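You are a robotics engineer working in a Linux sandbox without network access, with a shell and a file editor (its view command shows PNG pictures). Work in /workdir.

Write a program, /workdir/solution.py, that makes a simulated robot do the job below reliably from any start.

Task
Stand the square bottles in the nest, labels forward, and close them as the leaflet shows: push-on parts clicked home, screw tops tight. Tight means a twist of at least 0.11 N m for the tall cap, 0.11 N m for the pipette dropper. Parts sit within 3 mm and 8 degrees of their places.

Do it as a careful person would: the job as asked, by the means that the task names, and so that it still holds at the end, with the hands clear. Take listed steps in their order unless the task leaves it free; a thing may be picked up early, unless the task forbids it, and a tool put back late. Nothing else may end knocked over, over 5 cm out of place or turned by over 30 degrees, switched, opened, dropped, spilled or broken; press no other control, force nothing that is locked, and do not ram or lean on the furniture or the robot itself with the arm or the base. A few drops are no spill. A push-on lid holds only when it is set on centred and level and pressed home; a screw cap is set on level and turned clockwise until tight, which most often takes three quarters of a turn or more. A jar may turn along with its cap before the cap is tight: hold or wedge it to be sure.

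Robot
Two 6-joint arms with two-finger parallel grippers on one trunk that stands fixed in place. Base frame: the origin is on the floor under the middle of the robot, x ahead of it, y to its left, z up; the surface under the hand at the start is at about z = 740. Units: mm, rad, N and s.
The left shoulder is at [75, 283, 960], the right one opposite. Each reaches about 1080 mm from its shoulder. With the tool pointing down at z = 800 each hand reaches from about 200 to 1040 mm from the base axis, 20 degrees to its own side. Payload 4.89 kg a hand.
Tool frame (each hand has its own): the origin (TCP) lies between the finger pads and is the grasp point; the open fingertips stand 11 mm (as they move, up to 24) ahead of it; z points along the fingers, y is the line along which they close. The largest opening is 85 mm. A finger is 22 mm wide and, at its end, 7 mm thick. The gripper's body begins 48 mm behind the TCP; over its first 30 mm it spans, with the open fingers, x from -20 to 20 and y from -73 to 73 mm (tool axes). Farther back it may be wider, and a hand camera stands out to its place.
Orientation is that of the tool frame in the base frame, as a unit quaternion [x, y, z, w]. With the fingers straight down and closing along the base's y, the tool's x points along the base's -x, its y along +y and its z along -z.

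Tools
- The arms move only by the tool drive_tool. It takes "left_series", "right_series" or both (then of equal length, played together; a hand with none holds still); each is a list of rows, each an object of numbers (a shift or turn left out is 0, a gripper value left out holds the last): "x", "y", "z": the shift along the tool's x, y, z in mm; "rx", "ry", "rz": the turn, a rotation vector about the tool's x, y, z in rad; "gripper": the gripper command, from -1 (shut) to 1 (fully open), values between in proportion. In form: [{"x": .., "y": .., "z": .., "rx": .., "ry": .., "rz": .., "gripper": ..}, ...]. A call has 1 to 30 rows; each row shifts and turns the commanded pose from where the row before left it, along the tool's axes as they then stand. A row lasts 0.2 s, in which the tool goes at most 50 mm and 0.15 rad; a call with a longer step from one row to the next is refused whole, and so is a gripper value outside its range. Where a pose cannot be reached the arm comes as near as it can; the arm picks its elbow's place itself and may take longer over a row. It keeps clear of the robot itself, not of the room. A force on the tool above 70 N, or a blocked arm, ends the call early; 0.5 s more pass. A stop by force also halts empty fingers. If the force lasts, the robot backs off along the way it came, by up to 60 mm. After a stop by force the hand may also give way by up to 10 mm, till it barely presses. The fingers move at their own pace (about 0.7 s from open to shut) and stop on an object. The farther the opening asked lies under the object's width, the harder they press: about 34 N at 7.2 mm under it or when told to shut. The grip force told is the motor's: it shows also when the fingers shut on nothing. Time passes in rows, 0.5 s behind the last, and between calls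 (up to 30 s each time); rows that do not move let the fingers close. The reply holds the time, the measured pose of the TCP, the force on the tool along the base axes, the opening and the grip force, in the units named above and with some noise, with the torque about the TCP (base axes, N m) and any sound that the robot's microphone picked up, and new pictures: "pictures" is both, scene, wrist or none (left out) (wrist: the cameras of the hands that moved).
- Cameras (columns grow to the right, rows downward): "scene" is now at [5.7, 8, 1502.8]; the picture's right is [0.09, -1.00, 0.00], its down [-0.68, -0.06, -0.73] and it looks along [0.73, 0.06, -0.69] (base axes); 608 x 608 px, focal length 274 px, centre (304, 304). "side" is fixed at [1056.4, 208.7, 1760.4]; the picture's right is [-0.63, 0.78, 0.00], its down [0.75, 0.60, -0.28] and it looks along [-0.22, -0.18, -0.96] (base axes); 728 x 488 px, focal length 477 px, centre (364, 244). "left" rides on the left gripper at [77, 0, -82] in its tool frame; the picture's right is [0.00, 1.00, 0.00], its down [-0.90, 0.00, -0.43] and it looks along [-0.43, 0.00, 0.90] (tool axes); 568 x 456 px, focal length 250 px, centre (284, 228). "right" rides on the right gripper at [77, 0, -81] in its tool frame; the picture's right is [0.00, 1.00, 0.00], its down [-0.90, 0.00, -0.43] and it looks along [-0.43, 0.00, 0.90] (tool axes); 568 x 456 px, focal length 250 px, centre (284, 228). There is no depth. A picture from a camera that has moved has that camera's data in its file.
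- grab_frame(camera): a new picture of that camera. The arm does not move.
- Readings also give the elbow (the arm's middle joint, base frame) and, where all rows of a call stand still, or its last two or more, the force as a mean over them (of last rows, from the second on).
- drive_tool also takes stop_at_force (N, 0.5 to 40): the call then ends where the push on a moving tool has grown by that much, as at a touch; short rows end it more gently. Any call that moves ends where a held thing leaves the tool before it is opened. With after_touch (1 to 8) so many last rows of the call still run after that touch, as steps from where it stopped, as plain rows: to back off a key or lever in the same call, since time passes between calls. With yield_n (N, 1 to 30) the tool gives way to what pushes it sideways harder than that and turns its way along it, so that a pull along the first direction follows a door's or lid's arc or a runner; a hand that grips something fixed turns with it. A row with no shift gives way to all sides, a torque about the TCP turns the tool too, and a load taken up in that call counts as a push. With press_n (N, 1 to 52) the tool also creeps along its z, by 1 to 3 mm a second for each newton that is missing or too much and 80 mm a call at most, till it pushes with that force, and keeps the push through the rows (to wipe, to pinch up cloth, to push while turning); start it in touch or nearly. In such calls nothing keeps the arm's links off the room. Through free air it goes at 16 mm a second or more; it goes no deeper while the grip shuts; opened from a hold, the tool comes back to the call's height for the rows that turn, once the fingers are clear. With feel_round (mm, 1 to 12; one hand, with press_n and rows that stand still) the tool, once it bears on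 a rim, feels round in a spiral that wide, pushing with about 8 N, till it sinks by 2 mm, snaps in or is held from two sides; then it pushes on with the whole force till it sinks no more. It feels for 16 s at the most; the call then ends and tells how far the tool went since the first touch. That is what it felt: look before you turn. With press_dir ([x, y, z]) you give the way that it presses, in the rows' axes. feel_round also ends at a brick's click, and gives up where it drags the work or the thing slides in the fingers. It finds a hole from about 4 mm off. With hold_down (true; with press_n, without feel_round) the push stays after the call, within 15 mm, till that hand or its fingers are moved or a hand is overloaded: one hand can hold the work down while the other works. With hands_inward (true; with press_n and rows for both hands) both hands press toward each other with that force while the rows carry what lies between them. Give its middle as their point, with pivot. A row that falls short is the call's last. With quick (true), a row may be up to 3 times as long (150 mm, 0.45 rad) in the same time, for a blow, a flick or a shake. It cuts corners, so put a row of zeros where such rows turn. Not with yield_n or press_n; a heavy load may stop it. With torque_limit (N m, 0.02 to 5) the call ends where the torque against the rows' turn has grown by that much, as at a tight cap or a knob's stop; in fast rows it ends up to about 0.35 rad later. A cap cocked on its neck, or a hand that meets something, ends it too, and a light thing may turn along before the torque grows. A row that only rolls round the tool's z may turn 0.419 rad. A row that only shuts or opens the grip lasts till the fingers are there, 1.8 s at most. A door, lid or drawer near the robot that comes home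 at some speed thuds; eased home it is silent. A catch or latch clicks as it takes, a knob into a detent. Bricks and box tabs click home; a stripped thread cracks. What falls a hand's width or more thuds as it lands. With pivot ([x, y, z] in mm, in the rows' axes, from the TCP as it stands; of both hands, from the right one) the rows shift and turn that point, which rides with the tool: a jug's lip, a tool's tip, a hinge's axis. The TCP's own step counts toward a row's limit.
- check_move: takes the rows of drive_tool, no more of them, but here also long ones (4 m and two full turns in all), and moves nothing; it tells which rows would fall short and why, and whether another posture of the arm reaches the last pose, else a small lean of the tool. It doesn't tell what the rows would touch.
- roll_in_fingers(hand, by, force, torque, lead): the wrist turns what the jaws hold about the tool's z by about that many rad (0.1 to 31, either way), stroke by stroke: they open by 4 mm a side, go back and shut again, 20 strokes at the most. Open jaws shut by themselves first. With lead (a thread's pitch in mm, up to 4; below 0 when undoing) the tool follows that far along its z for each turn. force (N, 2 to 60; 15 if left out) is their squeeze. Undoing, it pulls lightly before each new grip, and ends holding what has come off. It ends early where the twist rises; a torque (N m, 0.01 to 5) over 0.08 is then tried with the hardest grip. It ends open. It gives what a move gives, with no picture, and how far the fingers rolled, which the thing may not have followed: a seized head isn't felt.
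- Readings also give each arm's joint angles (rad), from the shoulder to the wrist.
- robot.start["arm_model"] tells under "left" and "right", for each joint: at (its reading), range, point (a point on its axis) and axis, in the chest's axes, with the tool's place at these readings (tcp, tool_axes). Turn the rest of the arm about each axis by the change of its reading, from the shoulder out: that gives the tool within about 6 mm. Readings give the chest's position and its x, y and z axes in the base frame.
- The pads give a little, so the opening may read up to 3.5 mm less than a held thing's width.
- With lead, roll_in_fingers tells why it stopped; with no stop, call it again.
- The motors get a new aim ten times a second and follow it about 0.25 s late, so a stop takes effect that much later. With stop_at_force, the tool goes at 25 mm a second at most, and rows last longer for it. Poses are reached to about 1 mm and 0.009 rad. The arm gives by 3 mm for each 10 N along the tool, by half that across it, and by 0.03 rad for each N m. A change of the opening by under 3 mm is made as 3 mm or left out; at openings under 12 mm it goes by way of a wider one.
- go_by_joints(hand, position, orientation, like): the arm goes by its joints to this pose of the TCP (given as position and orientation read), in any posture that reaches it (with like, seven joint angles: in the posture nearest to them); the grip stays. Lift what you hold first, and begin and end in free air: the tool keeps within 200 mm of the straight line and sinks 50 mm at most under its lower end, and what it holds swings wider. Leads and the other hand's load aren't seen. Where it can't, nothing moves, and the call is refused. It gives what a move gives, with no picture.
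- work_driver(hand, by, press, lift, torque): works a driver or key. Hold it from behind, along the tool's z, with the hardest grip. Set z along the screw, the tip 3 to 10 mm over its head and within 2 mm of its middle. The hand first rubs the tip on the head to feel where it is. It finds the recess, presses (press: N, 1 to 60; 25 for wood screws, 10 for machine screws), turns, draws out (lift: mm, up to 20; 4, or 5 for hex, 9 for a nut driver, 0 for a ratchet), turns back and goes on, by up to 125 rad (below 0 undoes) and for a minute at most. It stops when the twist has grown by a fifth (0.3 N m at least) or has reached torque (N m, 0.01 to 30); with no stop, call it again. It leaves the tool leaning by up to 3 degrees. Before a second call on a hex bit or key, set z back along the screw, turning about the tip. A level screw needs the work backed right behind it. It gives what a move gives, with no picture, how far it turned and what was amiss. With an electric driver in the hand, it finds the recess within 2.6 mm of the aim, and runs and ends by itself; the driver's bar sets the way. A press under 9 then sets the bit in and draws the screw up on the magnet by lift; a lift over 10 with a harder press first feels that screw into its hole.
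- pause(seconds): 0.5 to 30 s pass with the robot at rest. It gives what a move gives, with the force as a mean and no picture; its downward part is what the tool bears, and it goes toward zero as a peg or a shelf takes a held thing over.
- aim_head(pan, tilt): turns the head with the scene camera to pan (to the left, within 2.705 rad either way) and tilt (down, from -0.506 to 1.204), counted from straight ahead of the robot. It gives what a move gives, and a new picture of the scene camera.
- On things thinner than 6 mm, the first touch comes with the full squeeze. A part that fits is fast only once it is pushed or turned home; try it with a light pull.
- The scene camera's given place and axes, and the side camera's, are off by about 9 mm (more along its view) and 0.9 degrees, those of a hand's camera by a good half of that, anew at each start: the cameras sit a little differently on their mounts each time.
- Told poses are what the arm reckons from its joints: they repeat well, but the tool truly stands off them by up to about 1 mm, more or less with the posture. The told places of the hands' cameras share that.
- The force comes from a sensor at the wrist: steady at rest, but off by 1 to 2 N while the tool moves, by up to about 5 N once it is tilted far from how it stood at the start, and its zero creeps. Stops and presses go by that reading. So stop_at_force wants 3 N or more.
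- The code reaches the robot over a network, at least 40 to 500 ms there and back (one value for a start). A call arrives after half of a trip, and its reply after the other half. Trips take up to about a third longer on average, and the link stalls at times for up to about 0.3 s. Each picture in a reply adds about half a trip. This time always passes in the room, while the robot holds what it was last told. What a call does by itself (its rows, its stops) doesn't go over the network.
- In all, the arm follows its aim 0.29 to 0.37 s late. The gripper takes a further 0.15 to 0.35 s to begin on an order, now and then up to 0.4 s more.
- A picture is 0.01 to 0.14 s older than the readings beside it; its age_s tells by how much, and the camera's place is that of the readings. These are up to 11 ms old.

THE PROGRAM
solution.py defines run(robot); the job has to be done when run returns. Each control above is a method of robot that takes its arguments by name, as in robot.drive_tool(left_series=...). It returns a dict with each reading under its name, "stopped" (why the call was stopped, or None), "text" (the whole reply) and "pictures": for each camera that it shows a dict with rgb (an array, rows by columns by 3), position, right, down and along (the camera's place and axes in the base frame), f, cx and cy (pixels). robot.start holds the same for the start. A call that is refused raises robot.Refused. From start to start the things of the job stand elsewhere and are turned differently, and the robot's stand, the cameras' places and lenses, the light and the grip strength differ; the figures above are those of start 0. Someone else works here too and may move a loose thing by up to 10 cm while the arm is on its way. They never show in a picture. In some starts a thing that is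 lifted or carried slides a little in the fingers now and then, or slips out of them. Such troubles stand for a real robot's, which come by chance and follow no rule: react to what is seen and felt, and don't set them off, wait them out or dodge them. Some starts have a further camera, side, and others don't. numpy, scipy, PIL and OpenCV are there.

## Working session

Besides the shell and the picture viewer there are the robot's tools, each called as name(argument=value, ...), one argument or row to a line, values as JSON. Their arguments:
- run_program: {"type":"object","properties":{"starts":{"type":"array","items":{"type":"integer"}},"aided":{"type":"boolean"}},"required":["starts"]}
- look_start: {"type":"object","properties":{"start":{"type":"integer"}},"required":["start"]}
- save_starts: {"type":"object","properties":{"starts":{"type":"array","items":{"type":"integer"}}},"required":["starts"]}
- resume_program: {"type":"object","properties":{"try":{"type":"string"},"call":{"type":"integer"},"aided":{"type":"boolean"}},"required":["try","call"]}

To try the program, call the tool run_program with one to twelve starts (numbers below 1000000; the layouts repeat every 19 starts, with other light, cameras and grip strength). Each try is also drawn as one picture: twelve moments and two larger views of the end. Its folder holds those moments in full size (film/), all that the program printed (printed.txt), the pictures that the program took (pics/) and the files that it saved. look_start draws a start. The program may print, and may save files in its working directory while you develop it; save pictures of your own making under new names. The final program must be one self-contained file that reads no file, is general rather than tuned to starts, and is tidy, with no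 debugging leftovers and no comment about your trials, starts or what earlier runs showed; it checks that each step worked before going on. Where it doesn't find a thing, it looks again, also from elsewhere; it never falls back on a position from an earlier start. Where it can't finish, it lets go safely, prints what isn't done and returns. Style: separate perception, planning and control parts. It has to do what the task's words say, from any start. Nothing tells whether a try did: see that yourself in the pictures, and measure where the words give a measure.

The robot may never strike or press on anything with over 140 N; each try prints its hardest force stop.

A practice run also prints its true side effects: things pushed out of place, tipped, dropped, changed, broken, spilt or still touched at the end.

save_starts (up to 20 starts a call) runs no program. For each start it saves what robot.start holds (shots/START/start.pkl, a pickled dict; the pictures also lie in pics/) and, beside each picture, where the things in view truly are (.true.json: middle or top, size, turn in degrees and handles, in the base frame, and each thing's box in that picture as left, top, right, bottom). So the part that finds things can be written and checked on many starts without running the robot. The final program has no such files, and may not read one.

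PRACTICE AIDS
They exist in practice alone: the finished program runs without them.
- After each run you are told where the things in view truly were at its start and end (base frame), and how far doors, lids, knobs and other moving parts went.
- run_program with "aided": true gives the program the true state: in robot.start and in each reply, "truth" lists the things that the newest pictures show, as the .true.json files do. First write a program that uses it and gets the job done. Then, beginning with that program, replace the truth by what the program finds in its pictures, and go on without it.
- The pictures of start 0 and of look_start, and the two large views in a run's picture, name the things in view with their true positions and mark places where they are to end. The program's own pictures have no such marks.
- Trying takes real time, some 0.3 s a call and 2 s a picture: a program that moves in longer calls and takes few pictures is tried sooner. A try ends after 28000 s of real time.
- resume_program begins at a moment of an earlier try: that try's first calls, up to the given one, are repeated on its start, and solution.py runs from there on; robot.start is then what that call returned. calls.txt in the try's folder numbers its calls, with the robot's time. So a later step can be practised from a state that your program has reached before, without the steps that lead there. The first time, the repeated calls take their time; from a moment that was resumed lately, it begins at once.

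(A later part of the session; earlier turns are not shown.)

```bash
cd /workdir && cat src/a_geometry.py src/b_models.py
```

```text
"""Closure trial: stand three square bottles in their nest and close them as the leaflet shows.

The file has six parts: geometry, the models of the things, perception, planning, control and the job.
Lengths are in mm, forces in N; poses are 4 x 4 matrices in the robot's base frame.
"""
import copy
import heapq
import itertools
from collections import Counter
from dataclasses import dataclass, replace
from functools import cached_property, lru_cache, partial
from operator import itemgetter

import cv2
import numpy as np
from scipy.spatial.transform import Rotation


# ======================================================================================================
# Geometry
# ======================================================================================================

EX, EY, EZ = np.eye(3)
TOOL_DOWN = np.diag([-1.0, 1.0, -1.0])
SECOND = itemgetter(1)


def length(v):
    return np.linalg.norm(v, axis=-1)


def unit(v):
    v = np.asarray(v, float)
    return v / np.maximum(length(v), 1e-12)[..., None]


def spin(axis, degrees):
    """Rotation matrices about an axis."""
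    return Rotation.from_rotvec(np.radians(degrees)[..., None] * np.asarray(axis, float)).as_matrix()


def heading(degrees):
    """Level unit vectors."""
    a = np.radians(degrees)
    return np.stack([np.cos(a), np.sin(a), 0 * a], -1)


def angle_between(a, b):
    return np.degrees(np.arccos(np.clip((unit(a) * unit(b)).sum(-1), -1, 1)))


def frame(rotation=np.eye(3), at=(0, 0, 0)):
    rotation, at = np.asarray(rotation, float), np.asarray(at, float)
    pose = np.zeros(np.broadcast_shapes(rotation.shape[:-2], at.shape[:-1]) + (4, 4))
    pose[..., :3, :3], pose[..., :3, 3], pose[..., 3, 3] = rotation, at, 1
    return pose


def axes_from(z, x_hint):
    """Rotations with the given z axis, whose x axis lies as near as it can to the hint."""
    z = unit(z)
    y = unit(np.cross(z, x_hint))
    return np.stack(np.broadcast_arrays(np.cross(y, z), y, z), -1)


def inverse(pose):
    rotation = np.swapaxes(pose[..., :3, :3], -1, -2)
    return frame(rotation, -(rotation @ pose[..., :3, 3:])[..., 0])


def carry(pose, points):
    """Points given in a frame (or in each of a stack of frames), in the outer frame."""
    points = np.asarray(points, float)
    if pose.ndim == 2:
        return points @ pose[:3, :3].T + pose[:3, 3]
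    return points @ np.swapaxes(pose[:, :3, :3], 1, 2) + pose[:, None, :3, 3]


def shifted(pose, by):
    return frame(pose[..., :3, :3], pose[..., :3, 3] + by)


def backed(pose, by):
    """A tool pose drawn back along its fingers."""
    return shifted(pose, -by * pose[..., :3, 2])


def turned_about(pose, point, rotation):
    return frame(rotation, point - rotation @ point) @ pose


def turn_between(a, b):
    """The rotation vector from pose a to pose b, in a's axes."""
    return Rotation.from_matrix(np.swapaxes(a[..., :3, :3], -1, -2) @ b[..., :3, :3]).as_rotvec()


def distance_between(a, b):
    """How far apart two poses are, a radian counting as 60 mm."""
    return length((a - b)[..., :3, 3]) + 60 * length(turn_between(a, b))


def blend(a, b, shares):
    """Poses on the straight way from a to b."""
    shares = np.asarray(shares, float)[:, None]
    rotation = a[:3, :3] @ Rotation.from_rotvec(shares * turn_between(a, b)).as_matrix()
    return frame(rotation, a[:3, 3] + shares * (b[:3, 3] - a[:3, 3]))


def grid(*values):
    """All combinations of the values, one array for each argument."""
    return [g.ravel() for g in np.meshgrid(*values, indexing="ij")]


def corner_distance(a, b):
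    """Signed distance to the quadrant in which both a and b are negative."""
    return np.hypot(np.maximum(a, 0), np.maximum(b, 0)) + np.minimum(np.maximum(a, b), 0)


@dataclass
class Solid:
    """A box whose edges along z are rounded; fully rounded, it is a cylinder."""
    pose: np.ndarray
    half: tuple
    corner: float = 0.0

    @staticmethod
    def between(low, high, corner=0.0):
        low, high = np.array(low, float), np.array(high, float)
        return Solid(frame(at=(low + high) / 2), tuple(abs(high - low) / 2), corner)

    def placed(self, pose):
        return Solid(pose @ self.pose, self.half, self.corner)

    def grown(self, by):
        return Solid(self.pose, tuple(h + by for h in self.half), self.corner + by)

    def distance(self, points):
        q = np.abs((points - self.pose[:3, 3]) @ self.pose[:3, :3]) - self.half
        return corner_distance(corner_distance(q[..., 0] + self.corner, q[..., 1] + self.corner) - self.corner,
                               q[..., 2])

    def blocks(self, points, eye):
        """Whether the solid lies in the line from each point to the eye."""
        start = (points - self.pose[:3, 3]) @ self.pose[:3, :3]
        way = (eye - points) @ self.pose[:3, :3] + 1e-9
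        ends = (-start + np.multiply.outer([-1, 1], self.half)[:, None]) / way
        first, last = np.maximum(ends.min(0).max(-1), 0), np.minimum(ends.max(0).min(-1), 1)
        hit = first < last
        if self.corner > 3 and hit.any():
            shares = np.linspace(first[hit], last[hit], 9)[..., None]
            start = np.broadcast_to(start, way.shape)
            hit[hit] = self.distance(carry(self.pose, start[hit] + shares * way[hit])).min(0) < 1e-6
        return hit
# ======================================================================================================
# Models: the hand, the things of the job and their surroundings
# ======================================================================================================

HANDS = ("left", "right")
OTHER = {"left": "right", "right": "left"}
FULL_OPENING = 85.0
PAD_HALF_WIDTH, PAD_THICKNESS, PAD_LENGTH = 11.0, 7.5, 37.5
CAMERA_MOUNT = frame(spin(EZ, 90) @ spin(EX, -25.5), (77.0, 0.0, -81.3))


def fingertip(opening):
    """How far the fingertips stand ahead of the TCP."""
    return np.interp(opening, [0, 14, 21, 29, 37, 45, 55, 70, 85], [23.8, 24.2, 24, 23.5, 22.8, 21.8, 20, 16.4, 10.9])


@lru_cache(maxsize=None)
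def hand_balls(opening):
    """Centres (in the tool frame) and radii of balls that cover the gripper and its camera."""
    tip, inner = fingertip(opening), opening / 2
    knuckle, heel = np.array([inner + 8, tip - 44]), np.array([inner + 25, tip - 50])
    crank = np.array([60 + 0.04 * opening, -64 - 0.26 * opening])
    balls = []
    for side in (-1, 1):
        balls += [(x, side * (inner + 3.75), z, 3.75) for x in (-7.3, 0, 7.3) for z in tip - np.linspace(3.7, 35, 6)]
        balls += [(x, side * y, tip, 0) for x in (-11, 0, 11) for y in (inner, inner + PAD_THICKNESS)]
        balls += [(k * x, side * inner, tip - z, 0) for k in (-1, 1) for x, z in ((5, 0), (11, 5), (11, 10), (11, 16))]
        balls += [(x, side * y, z, 7.5) for x in (-12, 0, 12) for y, z in np.linspace(knuckle, (13, -77), 5)[:-1]]
        balls += [(x, side * y, z, 9) for x in (-7, 7) for y, z in np.linspace(heel, crank, 4)]
    balls += [(x, y, -62, 14) for x in (-8, 8) for y in (-14, 0, 14)]
    balls += [(0, y, -88, 33) for y in (-12, 12)]
    balls += [(0, 0, z, 41) for z in np.linspace(-115, -250, 6)] + [(0, 0, -283, 47)]
    balls += [(82, y, -98, 20) for y in (-5, 5)] + [(58, 0, -108, 18)]
    balls = np.array(balls, float)
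    return balls[:, :3], balls[:, 3]


def hand_solids(opening):
    """Boxes (in the tool frame) for the parts of the gripper that hide things from a camera."""
    tip, inner = fingertip(opening), opening / 2
    solids = [Solid.between((-21, -30, -75), (21, 30, -47)), Solid.between((-39, -39, -300), (39, 39, -75), 39)]
    for side in (-1, 1):
        solids += [Solid.between((-11, side * inner, tip - 38), (11, side * (inner + PAD_THICKNESS), tip)),
                   Solid.between((-8, side * (inner + 7), tip - 40), (8, side * (inner + 13), tip - 5))]
        knuckle, heel = (0, side * (inner + 8), tip - 44), (0, side * (inner + 25), tip - 50)
        crank = (0, side * (60 + 0.04 * opening), -64 - 0.26 * opening)
        for a, b, half_width in ((knuckle, (0, side * 13, -77), 19.5), (knuckle, heel, 14), (heel, crank, 14)):
            a, b = np.array(a), np.array(b)
            solids.append(Solid(frame(axes_from(b - a, EX), (a + b) / 2), (half_width, 7, length(b - a) / 2 + 6)))
    return solids


class Shape:
    """A body made of rings around its z axis, from the bottom up.

    A ring is (height, half width, paint of the band that follows) and is a circle, unless a fourth number
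    gives the radius of its corners. `stretch` draws all rings out along y; between the heights of `label`, any
    side may be white.
    """

    SIDES = 32

    def __init__(self, rings, blocks=(), stretch=0.0, label=()):
        self.heights, self.halves = np.array([r[:2] for r in rings], float).T
        self.corners = np.array([max(r[3], 0.1) if len(r) > 3 else r[1] for r in rings], float)
        self.paints = np.array([PAINTS.index(r[2]) if r[2] else -1 for r in rings[:-1]])
        self.stretch, self.label, self.height, self.radius = stretch, label, self.heights[-1], self.halves.max()
        widest = self.heights[self.halves == self.radius]
        self.waist = (widest[0] + widest[-1]) / 2
        self.solids = [Solid.between((-half, -half - stretch, low), (half, half + stretch, high), corner)
                       for low, high, half, corner in blocks]
        around = heading((np.arange(self.SIDES) + 0.5) * 360 / self.SIDES)
        straight = (self.halves - self.corners)[:, None, None] * (EX + EY) + stretch * EY
        corners = straight * np.sign(around) + self.corners[:, None, None] * around + self.heights[:, None, None] * EZ
        self._build_faces(corners)
        self._build_edges(corners)

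    def _build_faces(self, corners):
        following = np.roll(corners, -1, 1)
        self.quads = np.stack([corners[:-1], following[:-1], following[1:], corners[1:]], 2).reshape(-1, 4, 3)
        areas = np.cross(self.quads[:, 2] - self.quads[:, 0], self.quads[:, 3] - self.quads[:, 1]) / 2
        self.face_centres, self.face_normals, self.face_areas = self.quads.mean(1), unit(areas), length(areas)
        self.face_paints = np.repeat(self.paints, self.SIDES)

    def _build_edges(self, corners):
        faces = np.arange(len(self.quads)).reshape(-1, self.SIDES)
        upright = (corners[:-1], corners[1:], faces, np.roll(faces, 1, 1))
        level = (corners[1:-1], np.roll(corners, -1, 1)[1:-1], faces[:-1], faces[1:])
        self.edge_ends = np.concatenate([np.stack(e[:2], 2).reshape(-1, 2, 3) for e in (upright, level)])
        self.edge_faces = np.concatenate([np.stack(e[2:], 2).reshape(-1, 2) for e in (upright, level)])

    def middle(self, pose):
        return carry(pose, self.height / 2 * EZ)

    def holds(self, points, depth=0.0):
        """Whether points lie inside by more than depth."""
        z = points[..., 2]
        half, corner = np.interp(z, self.heights, self.halves), np.interp(z, self.heights, self.corners)
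        outside = corner_distance(np.abs(points[..., 0]) - half + corner,
                                  np.abs(points[..., 1]) - half - self.stretch + corner) - corner
        return (outside < -depth) & (z > depth) & (z < self.height - depth)

    @lru_cache(maxsize=None)
    def skin(self, count):
        """Points spread evenly over the surface, with their normals and paints."""
        shares = (np.arange(count) + 0.5) / count
        faces = np.searchsorted(np.cumsum(self.face_areas) / self.face_areas.sum(), shares)
        s, t = (np.arange(count)[:, None] * 0.618034) % 1, (np.arange(count)[:, None] * 0.754878) % 1
        a, b, c, d = np.swapaxes(self.quads[faces], 0, 1)
        return (a + t * (b - a)) * (1 - s) + (d + t * (c - d)) * s, self.face_normals[faces], self.face_paints[faces]


# Clusters of each paint's looks: share, then mean and spread of lightness, of redness and of yellowness.
COLOURS = {
    "board": [(.76, 295, 8, 4, 1, 26, 2), (.15, 268, 20, 5, 1.2, 28, 2.5), (.09, 301, 7, 3, 1.2, 23, 2)],
    "table": [(.92, 233, 11, -1, 1, -3, 2), (.06, 236, 10, 2, 1.2, 1, 2), (.02, 202, 13, 0, 1.2, -1, 2.7)],
    "mat": [(.89, 236, 9, -11, 1.3, 3, 2), (.07, 244, 8, -8, 1.3, 5, 2.1), (.03, 213, 19, -9, 1.6, 4, 2)],
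    "white": [(.56, 313, 11, 0, 1, 2, 2.2), (.33, 284, 23, 1, 1, 5, 2.5), (.11, 270, 25, 3, 1.1, 12, 3.8)],
    "black": [(.63, 192, 28, 0.5, 1, 1, 2), (.21, 150, 50, 2, 1.3, 8, 5.2), (.15, 165, 35, 5, 1.4, 22, 5.1)],
    "amber": [(.64, 184, 17, 21, 2.1, 49, 4.2), (.18, 212, 33, 14, 3.5, 31, 8.7), (.18, 193, 12, 26, 1.5, 56, 3.2)],
    "blue": [(.46, 205, 25, -9, 1.7, -71, 5.7), (.28, 216, 19, -5, 1.3, -54, 5.7), (.25, 214, 34, -2, 1.3, -36, 7.6)],
    "green": [(.54, 194, 16, -21, 5.1, 19, 3.9), (.4, 179, 14, -14, 3.1, 30, 2.8), (.06, 239, 20, -11, 3, 9, 2.9)],
    "red": [(.4, 209, 26, 38, 4.1, 47, 3.9), (.3, 244, 11, 34, 2.3, 38, 2.9), (.3, 257, 14, 27, 3.9, 32, 3.7)],
    "gold": [(.42, 230, 39, 11, 1.7, 54, 5.2), (.31, 249, 55, 4, 2.5, 29, 13.6), (.27, 211, 23, 15, 1.9, 67, 5.6)],
    "steel": [(.43, 243, 42, 1, 1.2, 6, 3.8), (.34, 303, 17, 0, 1, 1, 2.1), (.23, 245, 22, 4, 1.3, 21, 6.2)],
}
PAINTS = tuple(COLOURS)
GROUND_COLOURS = np.array([(218, 194, 130), (88, 91, 95), (82, 119, 96)], np.float32)


def bottle_shape(paint):
    return Shape([(0, 0, paint), (0, 16.8, paint, 3.5), (1.5, 18.3, paint, 5), (59, 18.3, paint, 5),
                  (63, 17, paint, 7), (68, 12.5, paint, 10.5), (70, 10.7, paint), (86, 10.7, paint),
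                  (86, 7.8, None), (86, 0, None)], [(0, 66, 18.5, 5), (66, 86, 11.6, 11.6)], label=(26, 56))


SHAPES = {
    "amber bottle": bottle_shape("amber"),
    "blue bottle": bottle_shape("blue"),
    "green bottle": bottle_shape("green"),
    "drip insert": Shape([(0, 0, "white"), (0, 5.7, "white"), (2.5, 7.5, "white"), (11, 7.5, "white"),
                          (11, 10.5, "white"), (13.4, 10.5, "white"), (13.4, 6.5, "white"), (21.5, 6.5, "white"),
                          (26, 2.3, "white"), (26, 0, None)],
                         [(0, 11, 7.5, 7.5), (11, 13.4, 10.5, 10.5), (13.4, 26, 6.5, 6.5)]),
    "tall cap": Shape([(0, 0, None), (0, 12, "black"), (0, 14.4, "black"), (32, 14.4, "black"), (33, 13.4, "black"),
                       (33, 0, None)], [(0, 33, 14.5, 14.5)]),
    "pour spout": Shape([(0, 0, "black"), (0, 5.7, "black"), (2.5, 7.5, "black"), (16, 7.5, "steel"),
                         (16, 12.4, "steel"), (26, 12.4, "steel"), (26, 4.8, "steel"), (59, 2.9, "steel"),
                         (60, 2, "steel"), (60, 0, None)],
                        [(0, 16, 7.5, 7.5), (16, 26, 12.5, 12.5), (26, 60, 4.5, 4.5)]),
    "dust cap": Shape([(0, 0, None), (0, 4.5, "red"), (0, 7.3, "red"), (17.5, 7.3, "red"), (19, 6, "red"),
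                       (19, 0, None)], [(0, 19, 7.4, 7.4)]),
    "pipette dropper": Shape([(0, 0, "white"), (0, 1.7, "white"), (10, 3.7, "white"), (51, 3.7, None),
                              (51, 12, "gold"), (51, 14.3, "gold"), (70, 14.3, "gold"), (72, 12.5, "gold"),
                              (72, 7, "black"), (86, 7, "black"), (91, 5.5, "black"), (94, 3.3, "black"),
                              (95, 0, None)], [(0, 51, 3.7, 3.7), (51, 72, 14.5, 14.5), (72, 95, 7, 7)]),
}
BOTTLES = ("amber bottle", "blue bottle", "green bottle")

# Marks tell which way round a thing is. Each is a light point, a dark point beside it and the way that they face.
AROUND = heading(np.arange(0, 360, 20))
LABEL_MARKS = ([((18.3, y, 29), (18.3, y, 24), EX) for y in (-9, -3, 3, 9)]
               + [((18.3, y, 54), (18.3, y, 58), EX) for y in (-9, 0, 9)]
               + [((18.3, 11.5 * side, z), (17.8, 15.7 * side, z), EX) for side in (-1, 1) for z in (31, 37, 47)])
MARKS = {name: LABEL_MARKS for name in BOTTLES}
MARKS["tall cap"] = [(12.9 * out, 6 * out, -EZ) for out in AROUND]
MARKS["dust cap"] = ([(7.3 * out + 12.5 * EZ, 7.3 * out + 15.3 * EZ, out) for out in AROUND]
                     + [(6.2 * out, 1.5 * out, -EZ) for out in AROUND[::3]])
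# The contrast under which marks count as absent, that over which they count as present, and the most that counts.
CONTRASTS = {"tall cap": (0.28, 0.55, 1.5), "dust cap": (0.03, 0.09, 0.6), **dict.fromkeys(BOTTLES, (0.12, 0.25, 0.6))}


def lookalikes(name):
    """The turns of a thing within its own frame that leave its outline as it is, and so call for its marks."""
    if name in BOTTLES:
        return frame(spin(EZ, [0, 90, 180, 270]))
    flipped = frame(spin(EX, 180), SHAPES[name].height * EZ)
    return np.array([np.eye(4), flipped] if name in MARKS else [np.eye(4)])


# The board's frame lies on the table under its middle, with x toward its front; the nest's lies under the nest.
BOARD = Shape([(0, 0, "board"), (0, 140, "board", 12), (8, 140, "board", 12), (8, 0, None)], [(0, 8, 140, 12)], 180)
BOARD_TOP = Shape([(0, 0, None), (0, 140, None, 12), (8, 140, "board", 12), (8, 0, None)], stretch=180)
NEST_FOOT = Shape([(0, 0, None), (0, 40, None, 0), (8, 40, "white", 0), (8, 0, None)], [(0, 8, 40, 0)], 75)
NEST = Shape([(8, 0, None), (8, 34, None, 0), (10, 34, "white", 0), (36, 34, "white", 0), (36, 0, None)],
             [(8, 36, 34, 0)], 76)
NEST_ON_BOARD = frame(at=(20, 0, BOARD.height))
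HOLDERS = [Solid.between((x - r, y - r, 8), (x + r, y + r, 8 + h), r)
           for x, y, r, h in ((0, 170, 12.5, 17), (75, 170, 12.5, 12), (-80, 210, 14, 52))]
TABLE = Solid.between((-400, -640, -200), (420, 500, 0))
SIDE_BENCH = [Solid.between((-420, 452, -200), (900, 1200, 164)), Solid.between((-330, 485, 160), (350, 1000, 212)),
              Solid.between((170, 475, 160), (350, 1000, 234))]
TABLE_HEIGHT = 740.0
WORK_AREA = (-290, 330), (-580, 450)

# The leaflet's frame lies in the middle of its printed face, with z out of it and x toward its foot.
LEAFLET = Shape([(0, 0, "white"), (0, 151.5, "white", 0), (1, 151.5, "white", 0), (1, 0, None)],
                [(-3, 1, 152, 0)], 58.5)
LEAFLET_UPRIGHT, LEAFLET_ON_ITS_BACK = frame(spin(EY, 60.5), (21.4, 0, 134)), frame(spin(EY, -36), (0, 0, 106))
LEAFLET_BALANCE = 60.0  # the x over which its weight lies when it is on its back
LEAFLET.solids += [solid.placed(inverse(LEAFLET_UPRIGHT)) for solid in (
    Solid.between((-97, -210, 0), (96, 210, 4)),
    *(Solid.between((-95 + 0.15 * z, -145, 0), (94 - 0.57 * z, 145, z)) for z in (45, 90, 135, 180, 225)))]


@dataclass
class Step:
    """How one thing goes into its place. Heights are in the thing's own frame, the seat in its base's."""
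    base: str
    seat: tuple
    entry: float        # how far above its seat it begins to overlap its base
    rest: float         # how far above its seat it rests before it is fastened
    band: tuple         # the heights between which it is gripped
    spare: tuple = ()   # the width and the heights of another part, by which it can be moved
    fastening: str = ""
    ledge: tuple = ()   # the height on which the fingertips press it home, and their opening for that
    after: tuple = ()   # what has to be in place first, apart from its base


# The steps in the leaflet's order.
STEPS = {
    "amber bottle": Step("nest", (0, -75, 14), 22, 0, (30, 59), (21.4, 71, 86)),
    "blue bottle": Step("nest", (0, 0, 14), 22, 0, (30, 59), (21.4, 71, 86)),
    "green bottle": Step("nest", (0, 75, 14), 22, 0, (30, 59), (21.4, 71, 86)),
    "drip insert": Step("amber bottle", (0, 0, 75.4), 11, 1.7, (11, 13.4), (), "push", (26, 0)),
    "tall cap": Step("amber bottle", (0, 0, 72.5), 29, 4, (2, 32), (), "screw", after=("drip insert",)),
    "pour spout": Step("blue bottle", (0, 0, 70.2), 16, 1.7, (16, 26), (8, 32, 50), "push", (26, 15)),
    "dust cap": Step("pour spout", (0, 0, 45.4), 15, 1.7, (0, 17.5), (), "push", (19, 0)),
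    "pipette dropper": Step("green bottle", (0, 0, 22.5), 64, 4, (51, 70), (14, 74, 88), "screw"),
}
THREAD_PITCH, TIGHTENING_TORQUE = 3.2, 0.28
```

```bash
cd /workdir && cat src/c4_search.py src/d1_paths.py
```

```text
# ======================================================================================================
# Perception: finding things
# ======================================================================================================

class Scene:
    """Where the board, the leaflet, other clutter and the things of the job are known to be."""

    def __init__(self):
        self.board, self.leaflet, self.clutter, self.poses = None, None, [], {}
        self.leaflet_home = None  # where the leaflet is to go back to, while it is held aside

    @property
    def nest(self):
        return self.board @ NEST_ON_BOARD

    def seat(self, name):
        """The pose that a thing is to end in."""
        step = STEPS[name]
        return (self.nest if step.base == "nest" else self.poses[step.base]) @ frame(at=step.seat)

    def in_seat(self, name):
        """Whether a thing was last in or right over its seat."""
        pose = self.poses.get(name, np.zeros((4, 4)))
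        return pose[2, 2] > 0.8 and length((pose - self.seat(name))[:3, 3] * [1, 1, 0.3]) < 10

    def note_fall(self, name, point):
        """Notes that a thing is to be looked for on the ground under a point."""
        self.poses[name] = frame(axes_from(EX, EZ), [*point[:2], self.ground(point) + SHAPES[name].radius])

    def ground(self, points):
        """The height of the table, the board or the nest under the points."""
        local = carry(inverse(self.board), points) * [1, 1, 0]
        on_nest = NEST.holds(local - NEST_ON_BOARD[0, 3] * EX + 20 * EZ)
        return self.board[2, 3] + BOARD.height * BOARD.holds(local + EZ) + NEST.height * on_nest

    def screens(self, *without):
        """The solids that stand on the table and the board, but for the named things."""
        solids = [s.placed(self.nest) for s in NEST.solids + NEST_FOOT.solids]
        solids += [s.placed(self.board) for s in HOLDERS + SIDE_BENCH]
        if self.leaflet is not None and "leaflet" not in without:
            solids += [s.placed(self.leaflet) for s in LEAFLET.solids]
        if "clutter" not in without:
            solids += self.clutter
        return solids + [s.placed(pose) for name, pose in self.poses.items() if name not in without
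                         for s in SHAPES[name].solids]

    def obstacles(self, *without):
        return [s.placed(self.board) for s in [TABLE] + BOARD.solids] + self.screens(*without)


class Sight:
    """A view, with a mask of where it shows a given level free of the grippers and of some solids."""

    CELL = 4

    def __init__(self, view, level, solids=()):
        self.view = view
        pixels = np.stack(np.meshgrid(*(np.arange(0, n, self.CELL) for n in view.size)), -1)
        blocked = hidden(view, view.on_level(pixels, level).reshape(-1, 3), solids).reshape(pixels.shape[:2])
        self.mask = cv2.erode((~blocked & view.contains(pixels)).astype(np.float32), np.ones((3, 3)))

    def paint_at(self, points, paints):
        """The evidence for the paints at points in space, and how far each point is in sight."""
        pixels = self.view.project(points)
        return self.view.paint_at(pixels, paints), sample(self.mask, pixels / self.CELL)


def climb(score, pose, about, spreads, rounds=4, count=150):
    """A random search for a better score near a pose; `about` is a point in the pose's own frame."""
    rng = np.random.default_rng(0)
    for i in range(rounds):
        steps = rng.normal(size=(count, 6)) * spreads * 0.7 ** i * (np.arange(count) > 0)[:, None]
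        rotation = Rotation.from_rotvec(np.radians(steps[:, 3:])).as_matrix() @ pose[:3, :3]
        tries = frame(rotation, carry(pose, about) + steps[:, :3] - rotation @ about)
        scores = score(tries)
        pose = tries[scores.argmax()]
    return pose, scores.max()


def find_plates(views, shape, paint, poses, spreads, count):
    """The best few of many poses for a large flat shape, with its paint inside its edges and not outside; scored."""
    sights = [Sight(view, TABLE_HEIGHT) for view in views]
    half = np.array([shape.radius, shape.radius + shape.stretch, 0])
    rim = np.array([(x, y, 0) for x, y in zip(*grid(*2 * [np.linspace(-1, 1, 11)])) if max(abs(x), abs(y)) == 1])

    def score(tries, band):
        points = carry(tries, np.vstack([rim * (half - band), rim * (half + band)]) + shape.height * EZ)
        found = [sight.paint_at(points, PAINTS.index(paint)) for sight in sights]
        votes = sum(seen * (np.minimum(evidence, 0.5) - 0.25) for evidence, seen in found)
        return (votes[:, :len(rim)].sum(1) - 0.5 * votes[:, len(rim):].sum(1)) / len(rim)

    scores = np.concatenate([score(chunk, 24) for chunk in np.array_split(poses, len(poses) // 1500 + 1)])
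    found = []
    for _ in range(count):
        seed = poses[scores.argmax()]
        scores[length((poses - seed)[:, :3, 3]) + 3 * angle_between(poses[:, :3, 1], seed[:3, 1]) < 45] = -np.inf
        seed, _ = climb(partial(score, band=16), seed, np.zeros(3), spreads, 3)
        found.append(climb(partial(score, band=7), seed, np.zeros(3), spreads, 6))
    return found


def find_board(views):
    x, y, turn = grid(np.arange(450, 1000, 20), np.arange(-340, 341, 20), np.arange(-40, 41, 8))
    poses = frame(spin(EZ, turn), np.stack([x, y, 0 * x + TABLE_HEIGHT], 1))
    return max(find_plates(views, BOARD, "board", poses, [12, 12, 0, 0, 0, 3], 4), key=SECOND)


def find_leaflet(views, scene):
    """The leaflet's pose, upright or on its back, and the share of its outline that edges bear out."""
    x, y, turn = grid(np.arange(-380, 300, 25), np.arange(-450, 451, 25), np.arange(0, 360, 10))
    places = scene.board @ frame(spin(EZ, turn), np.stack([x, y, 0 * x], 1))
    fits = []
    for posture, lean in ((LEAFLET_UPRIGHT, 0.01), (LEAFLET_ON_ITS_BACK, 2)):
        spreads = [15, 15, 4 * lean, lean, lean, 5]
        for pose, score in find_plates(views, LEAFLET, "white", places @ posture, spreads, 16):
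            pose, support = fit_pose(views, LEAFLET, pose, spreads, (14, 8, 5, 3, 2), spacing=8)
            fits.append((score, pose, support * (angle_between(pose[2, :3], posture[2, :3]) < 11)))
    trace("plates", fits)
    return max(fits, key=lambda fit: fit[0] * fit[2] ** 2)[1:]


def work_area(scene, step):
    """A grid of points on the table."""
    x, y = np.meshgrid(*(np.arange(*span, step) for span in WORK_AREA), indexing="ij")
    return carry(scene.board, np.stack([x, y, 0 * x], -1))


def mean_evidence(sights, points, paint):
    """The evidence for a paint at the points, averaged over the views that show them, near views counting most."""
    total, weights = 0, 1e-3
    for sight in sights:
        evidence, seen = sight.paint_at(points, paint)
        weight = seen * (200 / length(points - sight.view.eye)) ** 2
        total, weights = total + weight * evidence, weights + weight
    return (total / (weights + 0.1)).astype(np.float32)


def find_clutter(views, scene):
    """Cylinders that cover a cloth or the like beside the board."""
    step = 5
    points = work_area(scene, step) + 20 * EZ
    sights = [Sight(view, points[0, 0, 2], scene.screens("clutter")) for view in views]
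    pale = (mean_evidence(sights, points, PAINTS.index("white")) > 0.3) & (scene.ground(points) <= scene.board[2, 3])
    pale &= np.min([solid.distance(points) for solid in scene.screens("clutter")], 0) > 5
    pale = cv2.morphologyEx(pale.astype(np.uint8), cv2.MORPH_CLOSE, np.ones((3, 3)))
    depth, solids = step * cv2.distanceTransform(pale, cv2.DIST_L2, 5), []
    while depth.max() > 19 and len(solids) < 12:
        radius, centre = min(depth.max(), 90), points.reshape(-1, 3)[depth.argmax()]
        solids.append(Solid(frame(at=centre), (radius, radius, min(radius + 5, 55)), radius))
        depth[length(points - centre) + depth < radius + 18] = 0
    return solids


def paint_score(sights, shape, poses):
    """For each pose, the mean evidence for the shape's paints over the area that it would cover in the views."""
    points, normals, paints = shape.skin(90)
    world, total, weights = carry(poses, points), 0, 0.03 * len(points)
    for sight in sights:
        toward = (inverse(poses) @ [*sight.view.eye, 1])[:, None, :3] - points
        distance = length(toward)
        evidence, seen = sight.paint_at(world, paints)
        if shape.label:
            band = np.searchsorted(shape.label, points[:, 2]) == 1
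            evidence[:, band] += 0.8 * sight.paint_at(world[:, band], PAINTS.index("white"))[0]
        facing = (toward * normals).sum(2) / distance
        weight = seen * (paints >= 0) * np.clip(3 * facing, 0, 1) * (200 / distance) ** 2
        total, weights = total + (weight * evidence).sum(1), weights + weight.sum(1)
    return total / weights


def resting_poses(name, spot, scene):
    """Poses in which a thing could stand or lie about a spot."""
    shape = SHAPES[name]
    offsets = np.linspace(-1, 1, 5) * shape.radius * (0.8 if name in BOTTLES else 0.5)
    lying, poses = axes_from(heading(np.arange(0, 360, 12)), EZ), []
    postures = [(lying, shape.radius), (spin(EZ, np.arange(0, 90, 15 if name in BOTTLES else 90)), shape.waist)]
    if name in BOTTLES:
        postures.append((lying @ spin(EZ, 45), 1.3 * shape.radius))
    for rotations, height in postures:
        x, y, i = grid(offsets, offsets, range(len(rotations)))
        waists = spot + np.stack([x, y, 0 * x], 1)
        waists[:, 2] = scene.ground(waists) + height
        poses.append(frame(rotations[i], waists - shape.waist * rotations[i, :, 2]))
    return np.concatenate(poses)


def resting_spreads(pose):
    """How far a thing that rests about this way may be off: one that stands does so upright."""
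    return [3, 3, 0.5, 1, 1, 12] if abs(pose[2, 2]) > 0.9 else [3, 3, 1, 12, 12, 12]


def likely_spots(sights, name, scene, near, radius, count):
    """The places where all paints of a thing come together best."""
    shape, step = SHAPES[name], 5
    points = work_area(scene, step)
    points[..., 2] = scene.ground(points) + shape.radius
    paints = set(shape.paints) - {-1}
    blur = shape.radius / step * (0.2 + 0.25 * len(paints))
    strength = np.prod([cv2.GaussianBlur(mean_evidence(sights, points, paint), (0, 0), blur) for paint in paints], 0)
    if shape.height < 40:
        around = (AROUND[:, :2] * (shape.height + 8) / step).round().astype(int)
        strength -= 0.7 * np.max([np.roll(strength, way, (0, 1)) for way in around], 0)
    if near is not None:
        strength *= length((points - near)[..., :2]) < radius
    spots, floor = [], max(0.1 ** len(paints), strength.max() * 0.45 ** len(paints))
    while len(spots) < count and strength.max() > floor:
        spots.append(points.reshape(-1, 3)[strength.argmax()])
        strength[length(points - spots[-1]) < 2 * shape.radius + 5] = 0
    return spots


def nearest_views(views, point, solids, count):
    showing = [view for view in views
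               if view.contains(view.project(point), 8) and not hidden(view, point[None], solids)[0]]
    return sorted(showing, key=lambda view: length(view.eye - point))[:count]


def search(views, name, scene, near=None, radius=0.0):
    """Candidates for a loose thing's pose, each with its score from 0 to 1, the best first."""
    shape, solids, found = SHAPES[name], scene.screens(name), []
    sights = {view: Sight(view, scene.board[2, 3] + 8 + shape.radius, solids) for view in views}
    for spot in likely_spots(sights.values(), name, scene, near, radius, 8 if near is None else 3):
        close = nearest_views(views, spot, solids, 4)
        if not close:
            continue
        score = partial(paint_score, [sights[view] for view in close], shape)
        poses = resting_poses(name, spot, scene)
        scores, fits = score(poses), []
        floor = max(0.75 * scores.max(), 0.15)
        scores[poses[:, 2, 2] > 0.9] *= 1.0 if name in BOTTLES else 1.25
        while len(fits) < (11 if shape.height < 40 else 6) and scores.max() > floor:
            pose = poses[scores.argmax()]
            scores[(length(turn_between(pose, poses)) < 0.47) & (np.abs(poses[:, 2, 3] - pose[2, 3]) < 4)] = 0
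            pose, _ = climb(score, pose, shape.waist * EZ, [3, 3, 0, 0, 0, 4], 3, 60)
            pose, _ = fit_pose(close, shape, pose, [5, 5, 0.2, 3, 3, 15], (6, 4), solids, spacing=3)
            pose, support = fit_pose(close, shape, pose, resting_spreads(pose), (4, 3, 2), solids)
            fits.append((pose, np.sqrt(support * weakest_support(close, shape, pose, solids)) * score(pose[None])[0]))
        found += fits
    found.sort(key=lambda fit: -fit[1])
    middles = [shape.middle(pose) for pose, _ in found]
    return [fit for i, fit in enumerate(found) if all(length(m - middles[i]) > shape.height for m in middles[:i])]


def right_way_round(views, name, pose, solids):
    """The lookalike of a pose that the thing's marks bear out, or None if the views leave it open."""
    poses = pose @ lookalikes(name)
    if name not in MARKS:
        return pose
    light, dark, facing = np.swapaxes(np.array(MARKS[name], float), 0, 1)
    contrast, seen, (absent, present, most) = np.zeros(len(poses)), np.zeros(len(poses)), CONTRASTS[name]
    for (i, candidate), view in itertools.product(enumerate(poses), views):
        points = carry(candidate, [light, dark])
        pixels, toward = view.project(points), view.eye - points[0]
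        squareness = (unit(toward) * (facing @ candidate[:3, :3].T)).sum(1)
        weight = np.clip(squareness - 0.25, 0, 0.4) * (200 / length(toward)) ** 2 / 3
        weight *= view.contains(pixels).all(0) & ~hidden(view, points[0], solids) & ~hidden(view, points[1], solids)
        lightness = np.log(sample(view.smooth, pixels) + 6).mean(-1)
        contrast[i] += weight @ np.clip(lightness[0] - lightness[1], -most / 6, most)
        seen[i] += weight.sum()
    contrast /= seen + 0.1
    best, second = np.argsort(-contrast)[:2]
    if contrast[best] > max(contrast[second], 0) + present:
        return poses[best]
    ruled_out = (seen > 0.5) & (contrast < absent)
    return poses[ruled_out.argmin()] if ruled_out.sum() == len(poses) - 1 and seen[~ruled_out] < 0.1 else None
# ======================================================================================================
# Planning: the arms, collisions and paths
# ======================================================================================================

class Arm:
    """Closed-form kinematics of one arm. The left arm is worked out as the mirror image of a right one."""

    def __init__(self, hand, start):
        model = start["arm_model"][hand]
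        mirror = 1.0 if hand == "right" else -1.0
        self.mirror = np.diag([1.0, mirror, 1.0, 1.0])
        points = (np.array(model["point"] + [model["tcp"]]) + start["chest position"]) * [1, mirror, 1]
        base, _, _, elbow, wrist1, wrist2, flange, tcp = points
        inward = heading(90 + np.degrees(model["at"][0]))
        link = unit(np.array(model["axis"][5]) * [1, mirror, 1])
        self.base = base
        self.upper, self.fore = length(np.cross(elbow - base, inward)), length(wrist1 - elbow)
        self.offset = (wrist2 - base) @ inward
        self.wrist = abs((flange - wrist2) @ link)
        self.tool = length(np.cross(tcp - wrist2, link))
        self.limits = np.delete(np.array(model["range"]), 2, 0) + np.outer([.05, .05, .25, .08, .1, .08], [1, -1])
        self.limits[4, 0] = np.pi - self.limits[4, 1]
        self.flip = 1     # -1 with the wrist turned over
        self.barred = []  # postures at which the arm has met something

    def with_wrist(self, flip):
        """The same arm with its wrist in the given one of its two postures."""
        arm = copy.deepcopy(self)
        arm.flip, arm.limits[4] = flip, np.sort(flip * np.abs(self.limits[4]))
        return arm

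    def joints(self, poses):
        """The joint angles for tool poses, and whether each is within reach."""
        poses = self.mirror @ poses @ self.mirror
        centre = poses[..., :3, 3] - self.tool * poses[..., :3, 2] - self.base
        radius = np.maximum(length(centre[..., :2]), self.offset + 1)
        pan = np.arctan2(centre[..., 1], centre[..., 0]) - np.arcsin(self.offset / radius)
        hand = spin(EZ, -np.degrees(pan)) @ poses[..., :3, :3] @ TOOL_DOWN
        pitch = np.arctan2(self.flip * hand[..., 0, 2], self.flip * hand[..., 2, 2])
        out = np.sqrt(radius ** 2 - self.offset ** 2) - self.wrist * np.cos(pitch)
        up = centre[..., 2] + self.wrist * np.sin(pitch)
        bend = (out ** 2 + up ** 2 - self.upper ** 2 - self.fore ** 2) / (2 * self.upper * self.fore)
        elbow = np.arccos(np.clip(bend, -1, 1))
        lift = np.arctan2(out, up) - np.arctan2(self.fore * np.sin(elbow), self.upper + self.fore * np.cos(elbow))
        q = np.stack([pan, lift, elbow, lift + elbow - pitch, self.flip * np.arccos(np.clip(-hand[..., 1, 2], -1, 1)),
                      np.arctan2(-self.flip * hand[..., 1, 0], self.flip * hand[..., 1, 1])], -1)
        return q, ((q > self.limits[:, 0]) & (q < self.limits[:, 1])).all(-1)

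    def rotations(self, q):
        """The tool's orientation at these joint angles."""
        d = np.degrees(q).T
        hand = spin(EZ, d[0]) @ spin(EY, d[1] + d[2] - d[3]) @ spin(EX, 90 - d[4]) @ spin(EZ, -d[5]) @ TOOL_DOWN
        return self.mirror[:3, :3] @ hand @ self.mirror[:3, :3]

    def balls(self, q):
        """Centres and radii of balls that cover the links, for a stack of postures."""
        out, inward = heading(np.degrees(q[:, 0])), heading(90 + np.degrees(q[:, 0]))

        def leaning(angle):
            return np.sin(angle)[:, None] * out + np.cos(angle)[:, None] * EZ

        elbow = self.base + self.upper * leaning(q[:, 1])
        wrist1 = elbow + self.fore * leaning(q[:, 1] + q[:, 2])
        wrist2 = wrist1 + self.offset * inward
        link = leaning(q[:, 1] + q[:, 2] - q[:, 3] + np.pi / 2)
        tubes = [(wrist2 - 40 * link, wrist2 + self.wrist * link, 48, 43, 5),
                 (wrist1 + 45 * inward, wrist2 - 35 * inward, 43, 43, 3)]
        tubes += [(wrist1 + a * inward, elbow + b * inward, 68, 66, 11) for a, b in ((-38, 0), (30, 42))]
        tubes += [(elbow + a * inward, (2 * self.base + elbow) / 3 + a * inward, 79, 76, 8) for a in (108, 174)]
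        centres = np.concatenate([np.linspace(a, b, n, axis=1) for a, b, _, _, n in tubes], 1)
        return centres @ self.mirror[:3, :3], np.concatenate([np.linspace(*tube[2:]) for tube in tubes])

    def way(self, a, b):
        """Poses along a straight line of the TCP, with the wrist turning the way that its joints allow."""
        qa, qb = self.joints(a)[0], self.joints(b)[0]
        count = int(max(length(b[:3, 3] - a[:3, 3]) / 12, np.abs(qb - qa).max() / 0.07)) + 3
        poses = blend(a, b, np.linspace(0, 1, count))
        if length(turn_between(a, b)) > 0.3 or np.abs(qb - qa).max() > 2:
            poses[:, :3, :3] = self.rotations(np.linspace(qa, qb, count))
        return poses

    def strain(self, q):
        """A cost that grows toward a stretched elbow and toward the ends of the wrist's ranges."""
        room = np.minimum(q - self.limits[:, 0], self.limits[:, 1] - q)
        return (np.clip(1 - room / 0.35, 0, 1) ** 2).sum(-1)


class Space:
    """What one hand, at a given opening and with what it holds, has to keep clear of."""

    BODY_MARGIN, OTHER_ARM_MARGIN, FAR = 4.0, 25.0, 30.0

    def __init__(self, arm, solids, opening, load=None, other_balls=None, arm_margin=10.0):
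        self.arm, self.solids, self.other_balls, self.arm_margin = arm, solids, other_balls, arm_margin
        centres, radii = hand_balls(round(opening))
        radii = radii + self.BODY_MARGIN * (radii > 5)
        self.camera_balls = np.flatnonzero(centres[:, 0] > 60)
        if load is not None:
            centres, radii = np.vstack([centres, load[0]]), np.concatenate([radii, load[1]])
        self.centres, self.radii = centres, radii

    def clearance(self, poses):
        """For each tool pose the least gap to anything, FAR at most; minus infinity if it is out of reach."""
        poses = poses.reshape(-1, 4, 4)
        q, within = self.arm.joints(poses)
        gaps = np.full(len(poses), -np.inf)
        for chunk in np.array_split(np.flatnonzero(within), within.sum() // 400 + 1):
            if len(chunk):
                gaps[chunk] = self._gaps(poses[chunk], q[chunk])
        return gaps

    def _gaps(self, poses, q):
        hand = carry(poses, self.centres)
        links, link_radii = self.arm.balls(q)
        own = length(hand[:, self.camera_balls, None] - links[:, None, 5:30]) - link_radii[5:30].clip(0, 52)
        gaps = self._room(np.concatenate([hand, links], 1), np.concatenate([self.radii, link_radii + self.arm_margin]))
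        for posture in self.arm.barred:
            gaps = np.minimum(gaps, 400 * length((q - posture)[:, :3]) - 35)
        return np.minimum(3 * (own.min((1, 2)) - 22), gaps)

    def _room(self, centres, radii):
        """For each of a stack of sets of balls, the least gap to the solids and to the other arm."""
        low, high = centres.min(0, initial=9e3), centres.max(0, initial=-9e3)
        middle, spread = (low + high) / 2, (high - low) / 2 + radii[:, None] + self.FAR
        gaps = np.full(len(centres), self.FAR)
        for solid in self.solids:
            reach = np.abs(solid.pose[:3, :3]) @ solid.half
            near = (np.abs(middle - solid.pose[:3, 3]) < spread + reach).all(1)
            if near.any():
                gaps = np.minimum(gaps, (solid.distance(centres[:, near]) - radii[near]).min(1))
        if self.other_balls is not None:
            others, other_radii = self.other_balls
            other_radii = other_radii + self.OTHER_ARM_MARGIN
            near = (np.abs(middle[:, None] - others) < spread[:, None] + other_radii[:, None]).all(2)
            i, j = np.nonzero(near & (radii > 1)[:, None])
            if len(i):
                gaps = np.minimum(gaps, (length(centres[:, i] - others[j]) - radii[i] - other_radii[j]).min(1))
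        return gaps

    def crowding(self, poses):
        """A cost that grows as the arm's links come near anything."""
        links, radii = self.arm.balls(self.arm.joints(poses)[0])
        return (self.FAR - self._room(links, radii)) ** 2 / 10

    def clearance_along(self, *stages):
        """The least clearance over several stacks of poses; later stacks are tried only where there is hope."""
        gaps = self.clearance(stages[0])
        for poses in stages[1:]:
            alive = gaps > 0
            gaps[alive] = np.minimum(gaps[alive], self.clearance(poses[alive]))
        return gaps

    def _is_free(self, poses, margin, ends):
        """Whether a way keeps the margin; near the path's two ends, as little as they have will do."""
        q = self.arm.joints(poses)[0]
        if np.abs(np.diff(q, axis=0)).max() > 0.45:
            return False
        need = np.full(len(poses), float(margin))
        for end, gap in ends:
            away = distance_between(end, poses)
            need = np.minimum(need, gap - 0.3 + 0.15 * away if np.isfinite(gap) else np.where(away < 40, gap, margin))
        return (self.clearance(poses) >= need).all()

    def _stations(self, start, goal, extra, rng):
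        """Poses that a path may go through."""
        stations = []
        for end, other in ((start, goal), (goal, start)):
            inward = unit((self.arm.base - end[:3, 3]) * [1, 1, 0])
            stations += [backed(end, 50), backed(end, 110)]
            for rise in (30, 70, 120, 200, 300):
                stations += [shifted(end, rise * EZ), shifted(end, rise * (EZ + 0.5 * inward)),
                             frame(other[:3, :3], end[:3, 3] + rise * EZ)]
        direct = self.arm.way(start, goal)
        for _ in range(extra):
            rotation = direct[rng.integers(len(direct)), :3, :3]
            if rng.random() < 0.4:
                rotation = axes_from(-EZ, np.cross(rotation[:, 1], -EZ))
            at = direct[rng.integers(len(direct)), :3, 3] + rng.uniform([-150, -150, 0], [120, 150, 320])
            stations.append(frame(rotation, at))
        return np.array(stations)

    def path(self, start, goal):
        """A list of straight ways from start to goal (a lazy roadmap search), or None."""
        rng = np.random.default_rng(0)
        ends = [(end, self.clearance(end)[0]) for end in (start, goal)]
        for margin, extra in ((18, 20), (12, 60), (5, 120)):
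            stations = self._stations(start, goal, extra, rng)
            nodes = np.concatenate([[start, goal], stations[self.clearance(stations) > margin / 2]])
            q, at = self.arm.joints(nodes)[0], nodes[:, :3, 3]
            cost = np.hypot(length(at[:, None] - at), 90 * length(q[:, None, 3:] - q[:, 3:])) + 30
            done, queue = {0: []}, [(cost[0, j] + cost[j, 1], cost[0, j], 0, j) for j in range(1, len(nodes))]
            heapq.heapify(queue)
            for _ in range(2500):
                if not queue:
                    break
                _, spent, i, j = heapq.heappop(queue)
                if j in done:
                    continue
                way = self.arm.way(nodes[i], nodes[j])
                if not self._is_free(way, margin, ends):
                    continue
                done[j] = done[i] + [way]
                if j == 1:
                    return done[j]
                for k in set(range(len(nodes))) - set(done):
                    heapq.heappush(queue, (spent + cost[j, k] + cost[k, 1], spent + cost[j, k], j, k))
        return None


def view_poses(target, distances, directions, rows=(-0.55, -0.2)):
    """Tool poses whose camera has the target clear above the fingers, with each one's direction from the target."""
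    index, distance, row, roll = grid(range(len(directions)), distances, rows, np.arange(0, 360, 20))
    toward = unit(np.asarray(directions, float))[index]
    in_picture = axes_from(np.stack([0 * row, row, 0 * row + 1], -1), EX)
    rotation = axes_from(-toward, EY + 0.01 * EX) @ spin(EZ, roll) @ np.swapaxes(in_picture, 1, 2)
    return frame(rotation, target + distance[:, None] * toward) @ inverse(CAMERA_MOUNT), toward


def dome(leans, step=20):
    """Directions that lean from the vertical by the given angles, to all sides."""
    lean, azimuth = grid(leans, np.arange(0, 360, step))
    keep = (lean > 0) | (azimuth == 0)
    return (heading(azimuth) * np.sin(np.radians(lean))[:, None] + np.cos(np.radians(lean))[:, None] * EZ)[keep]
```

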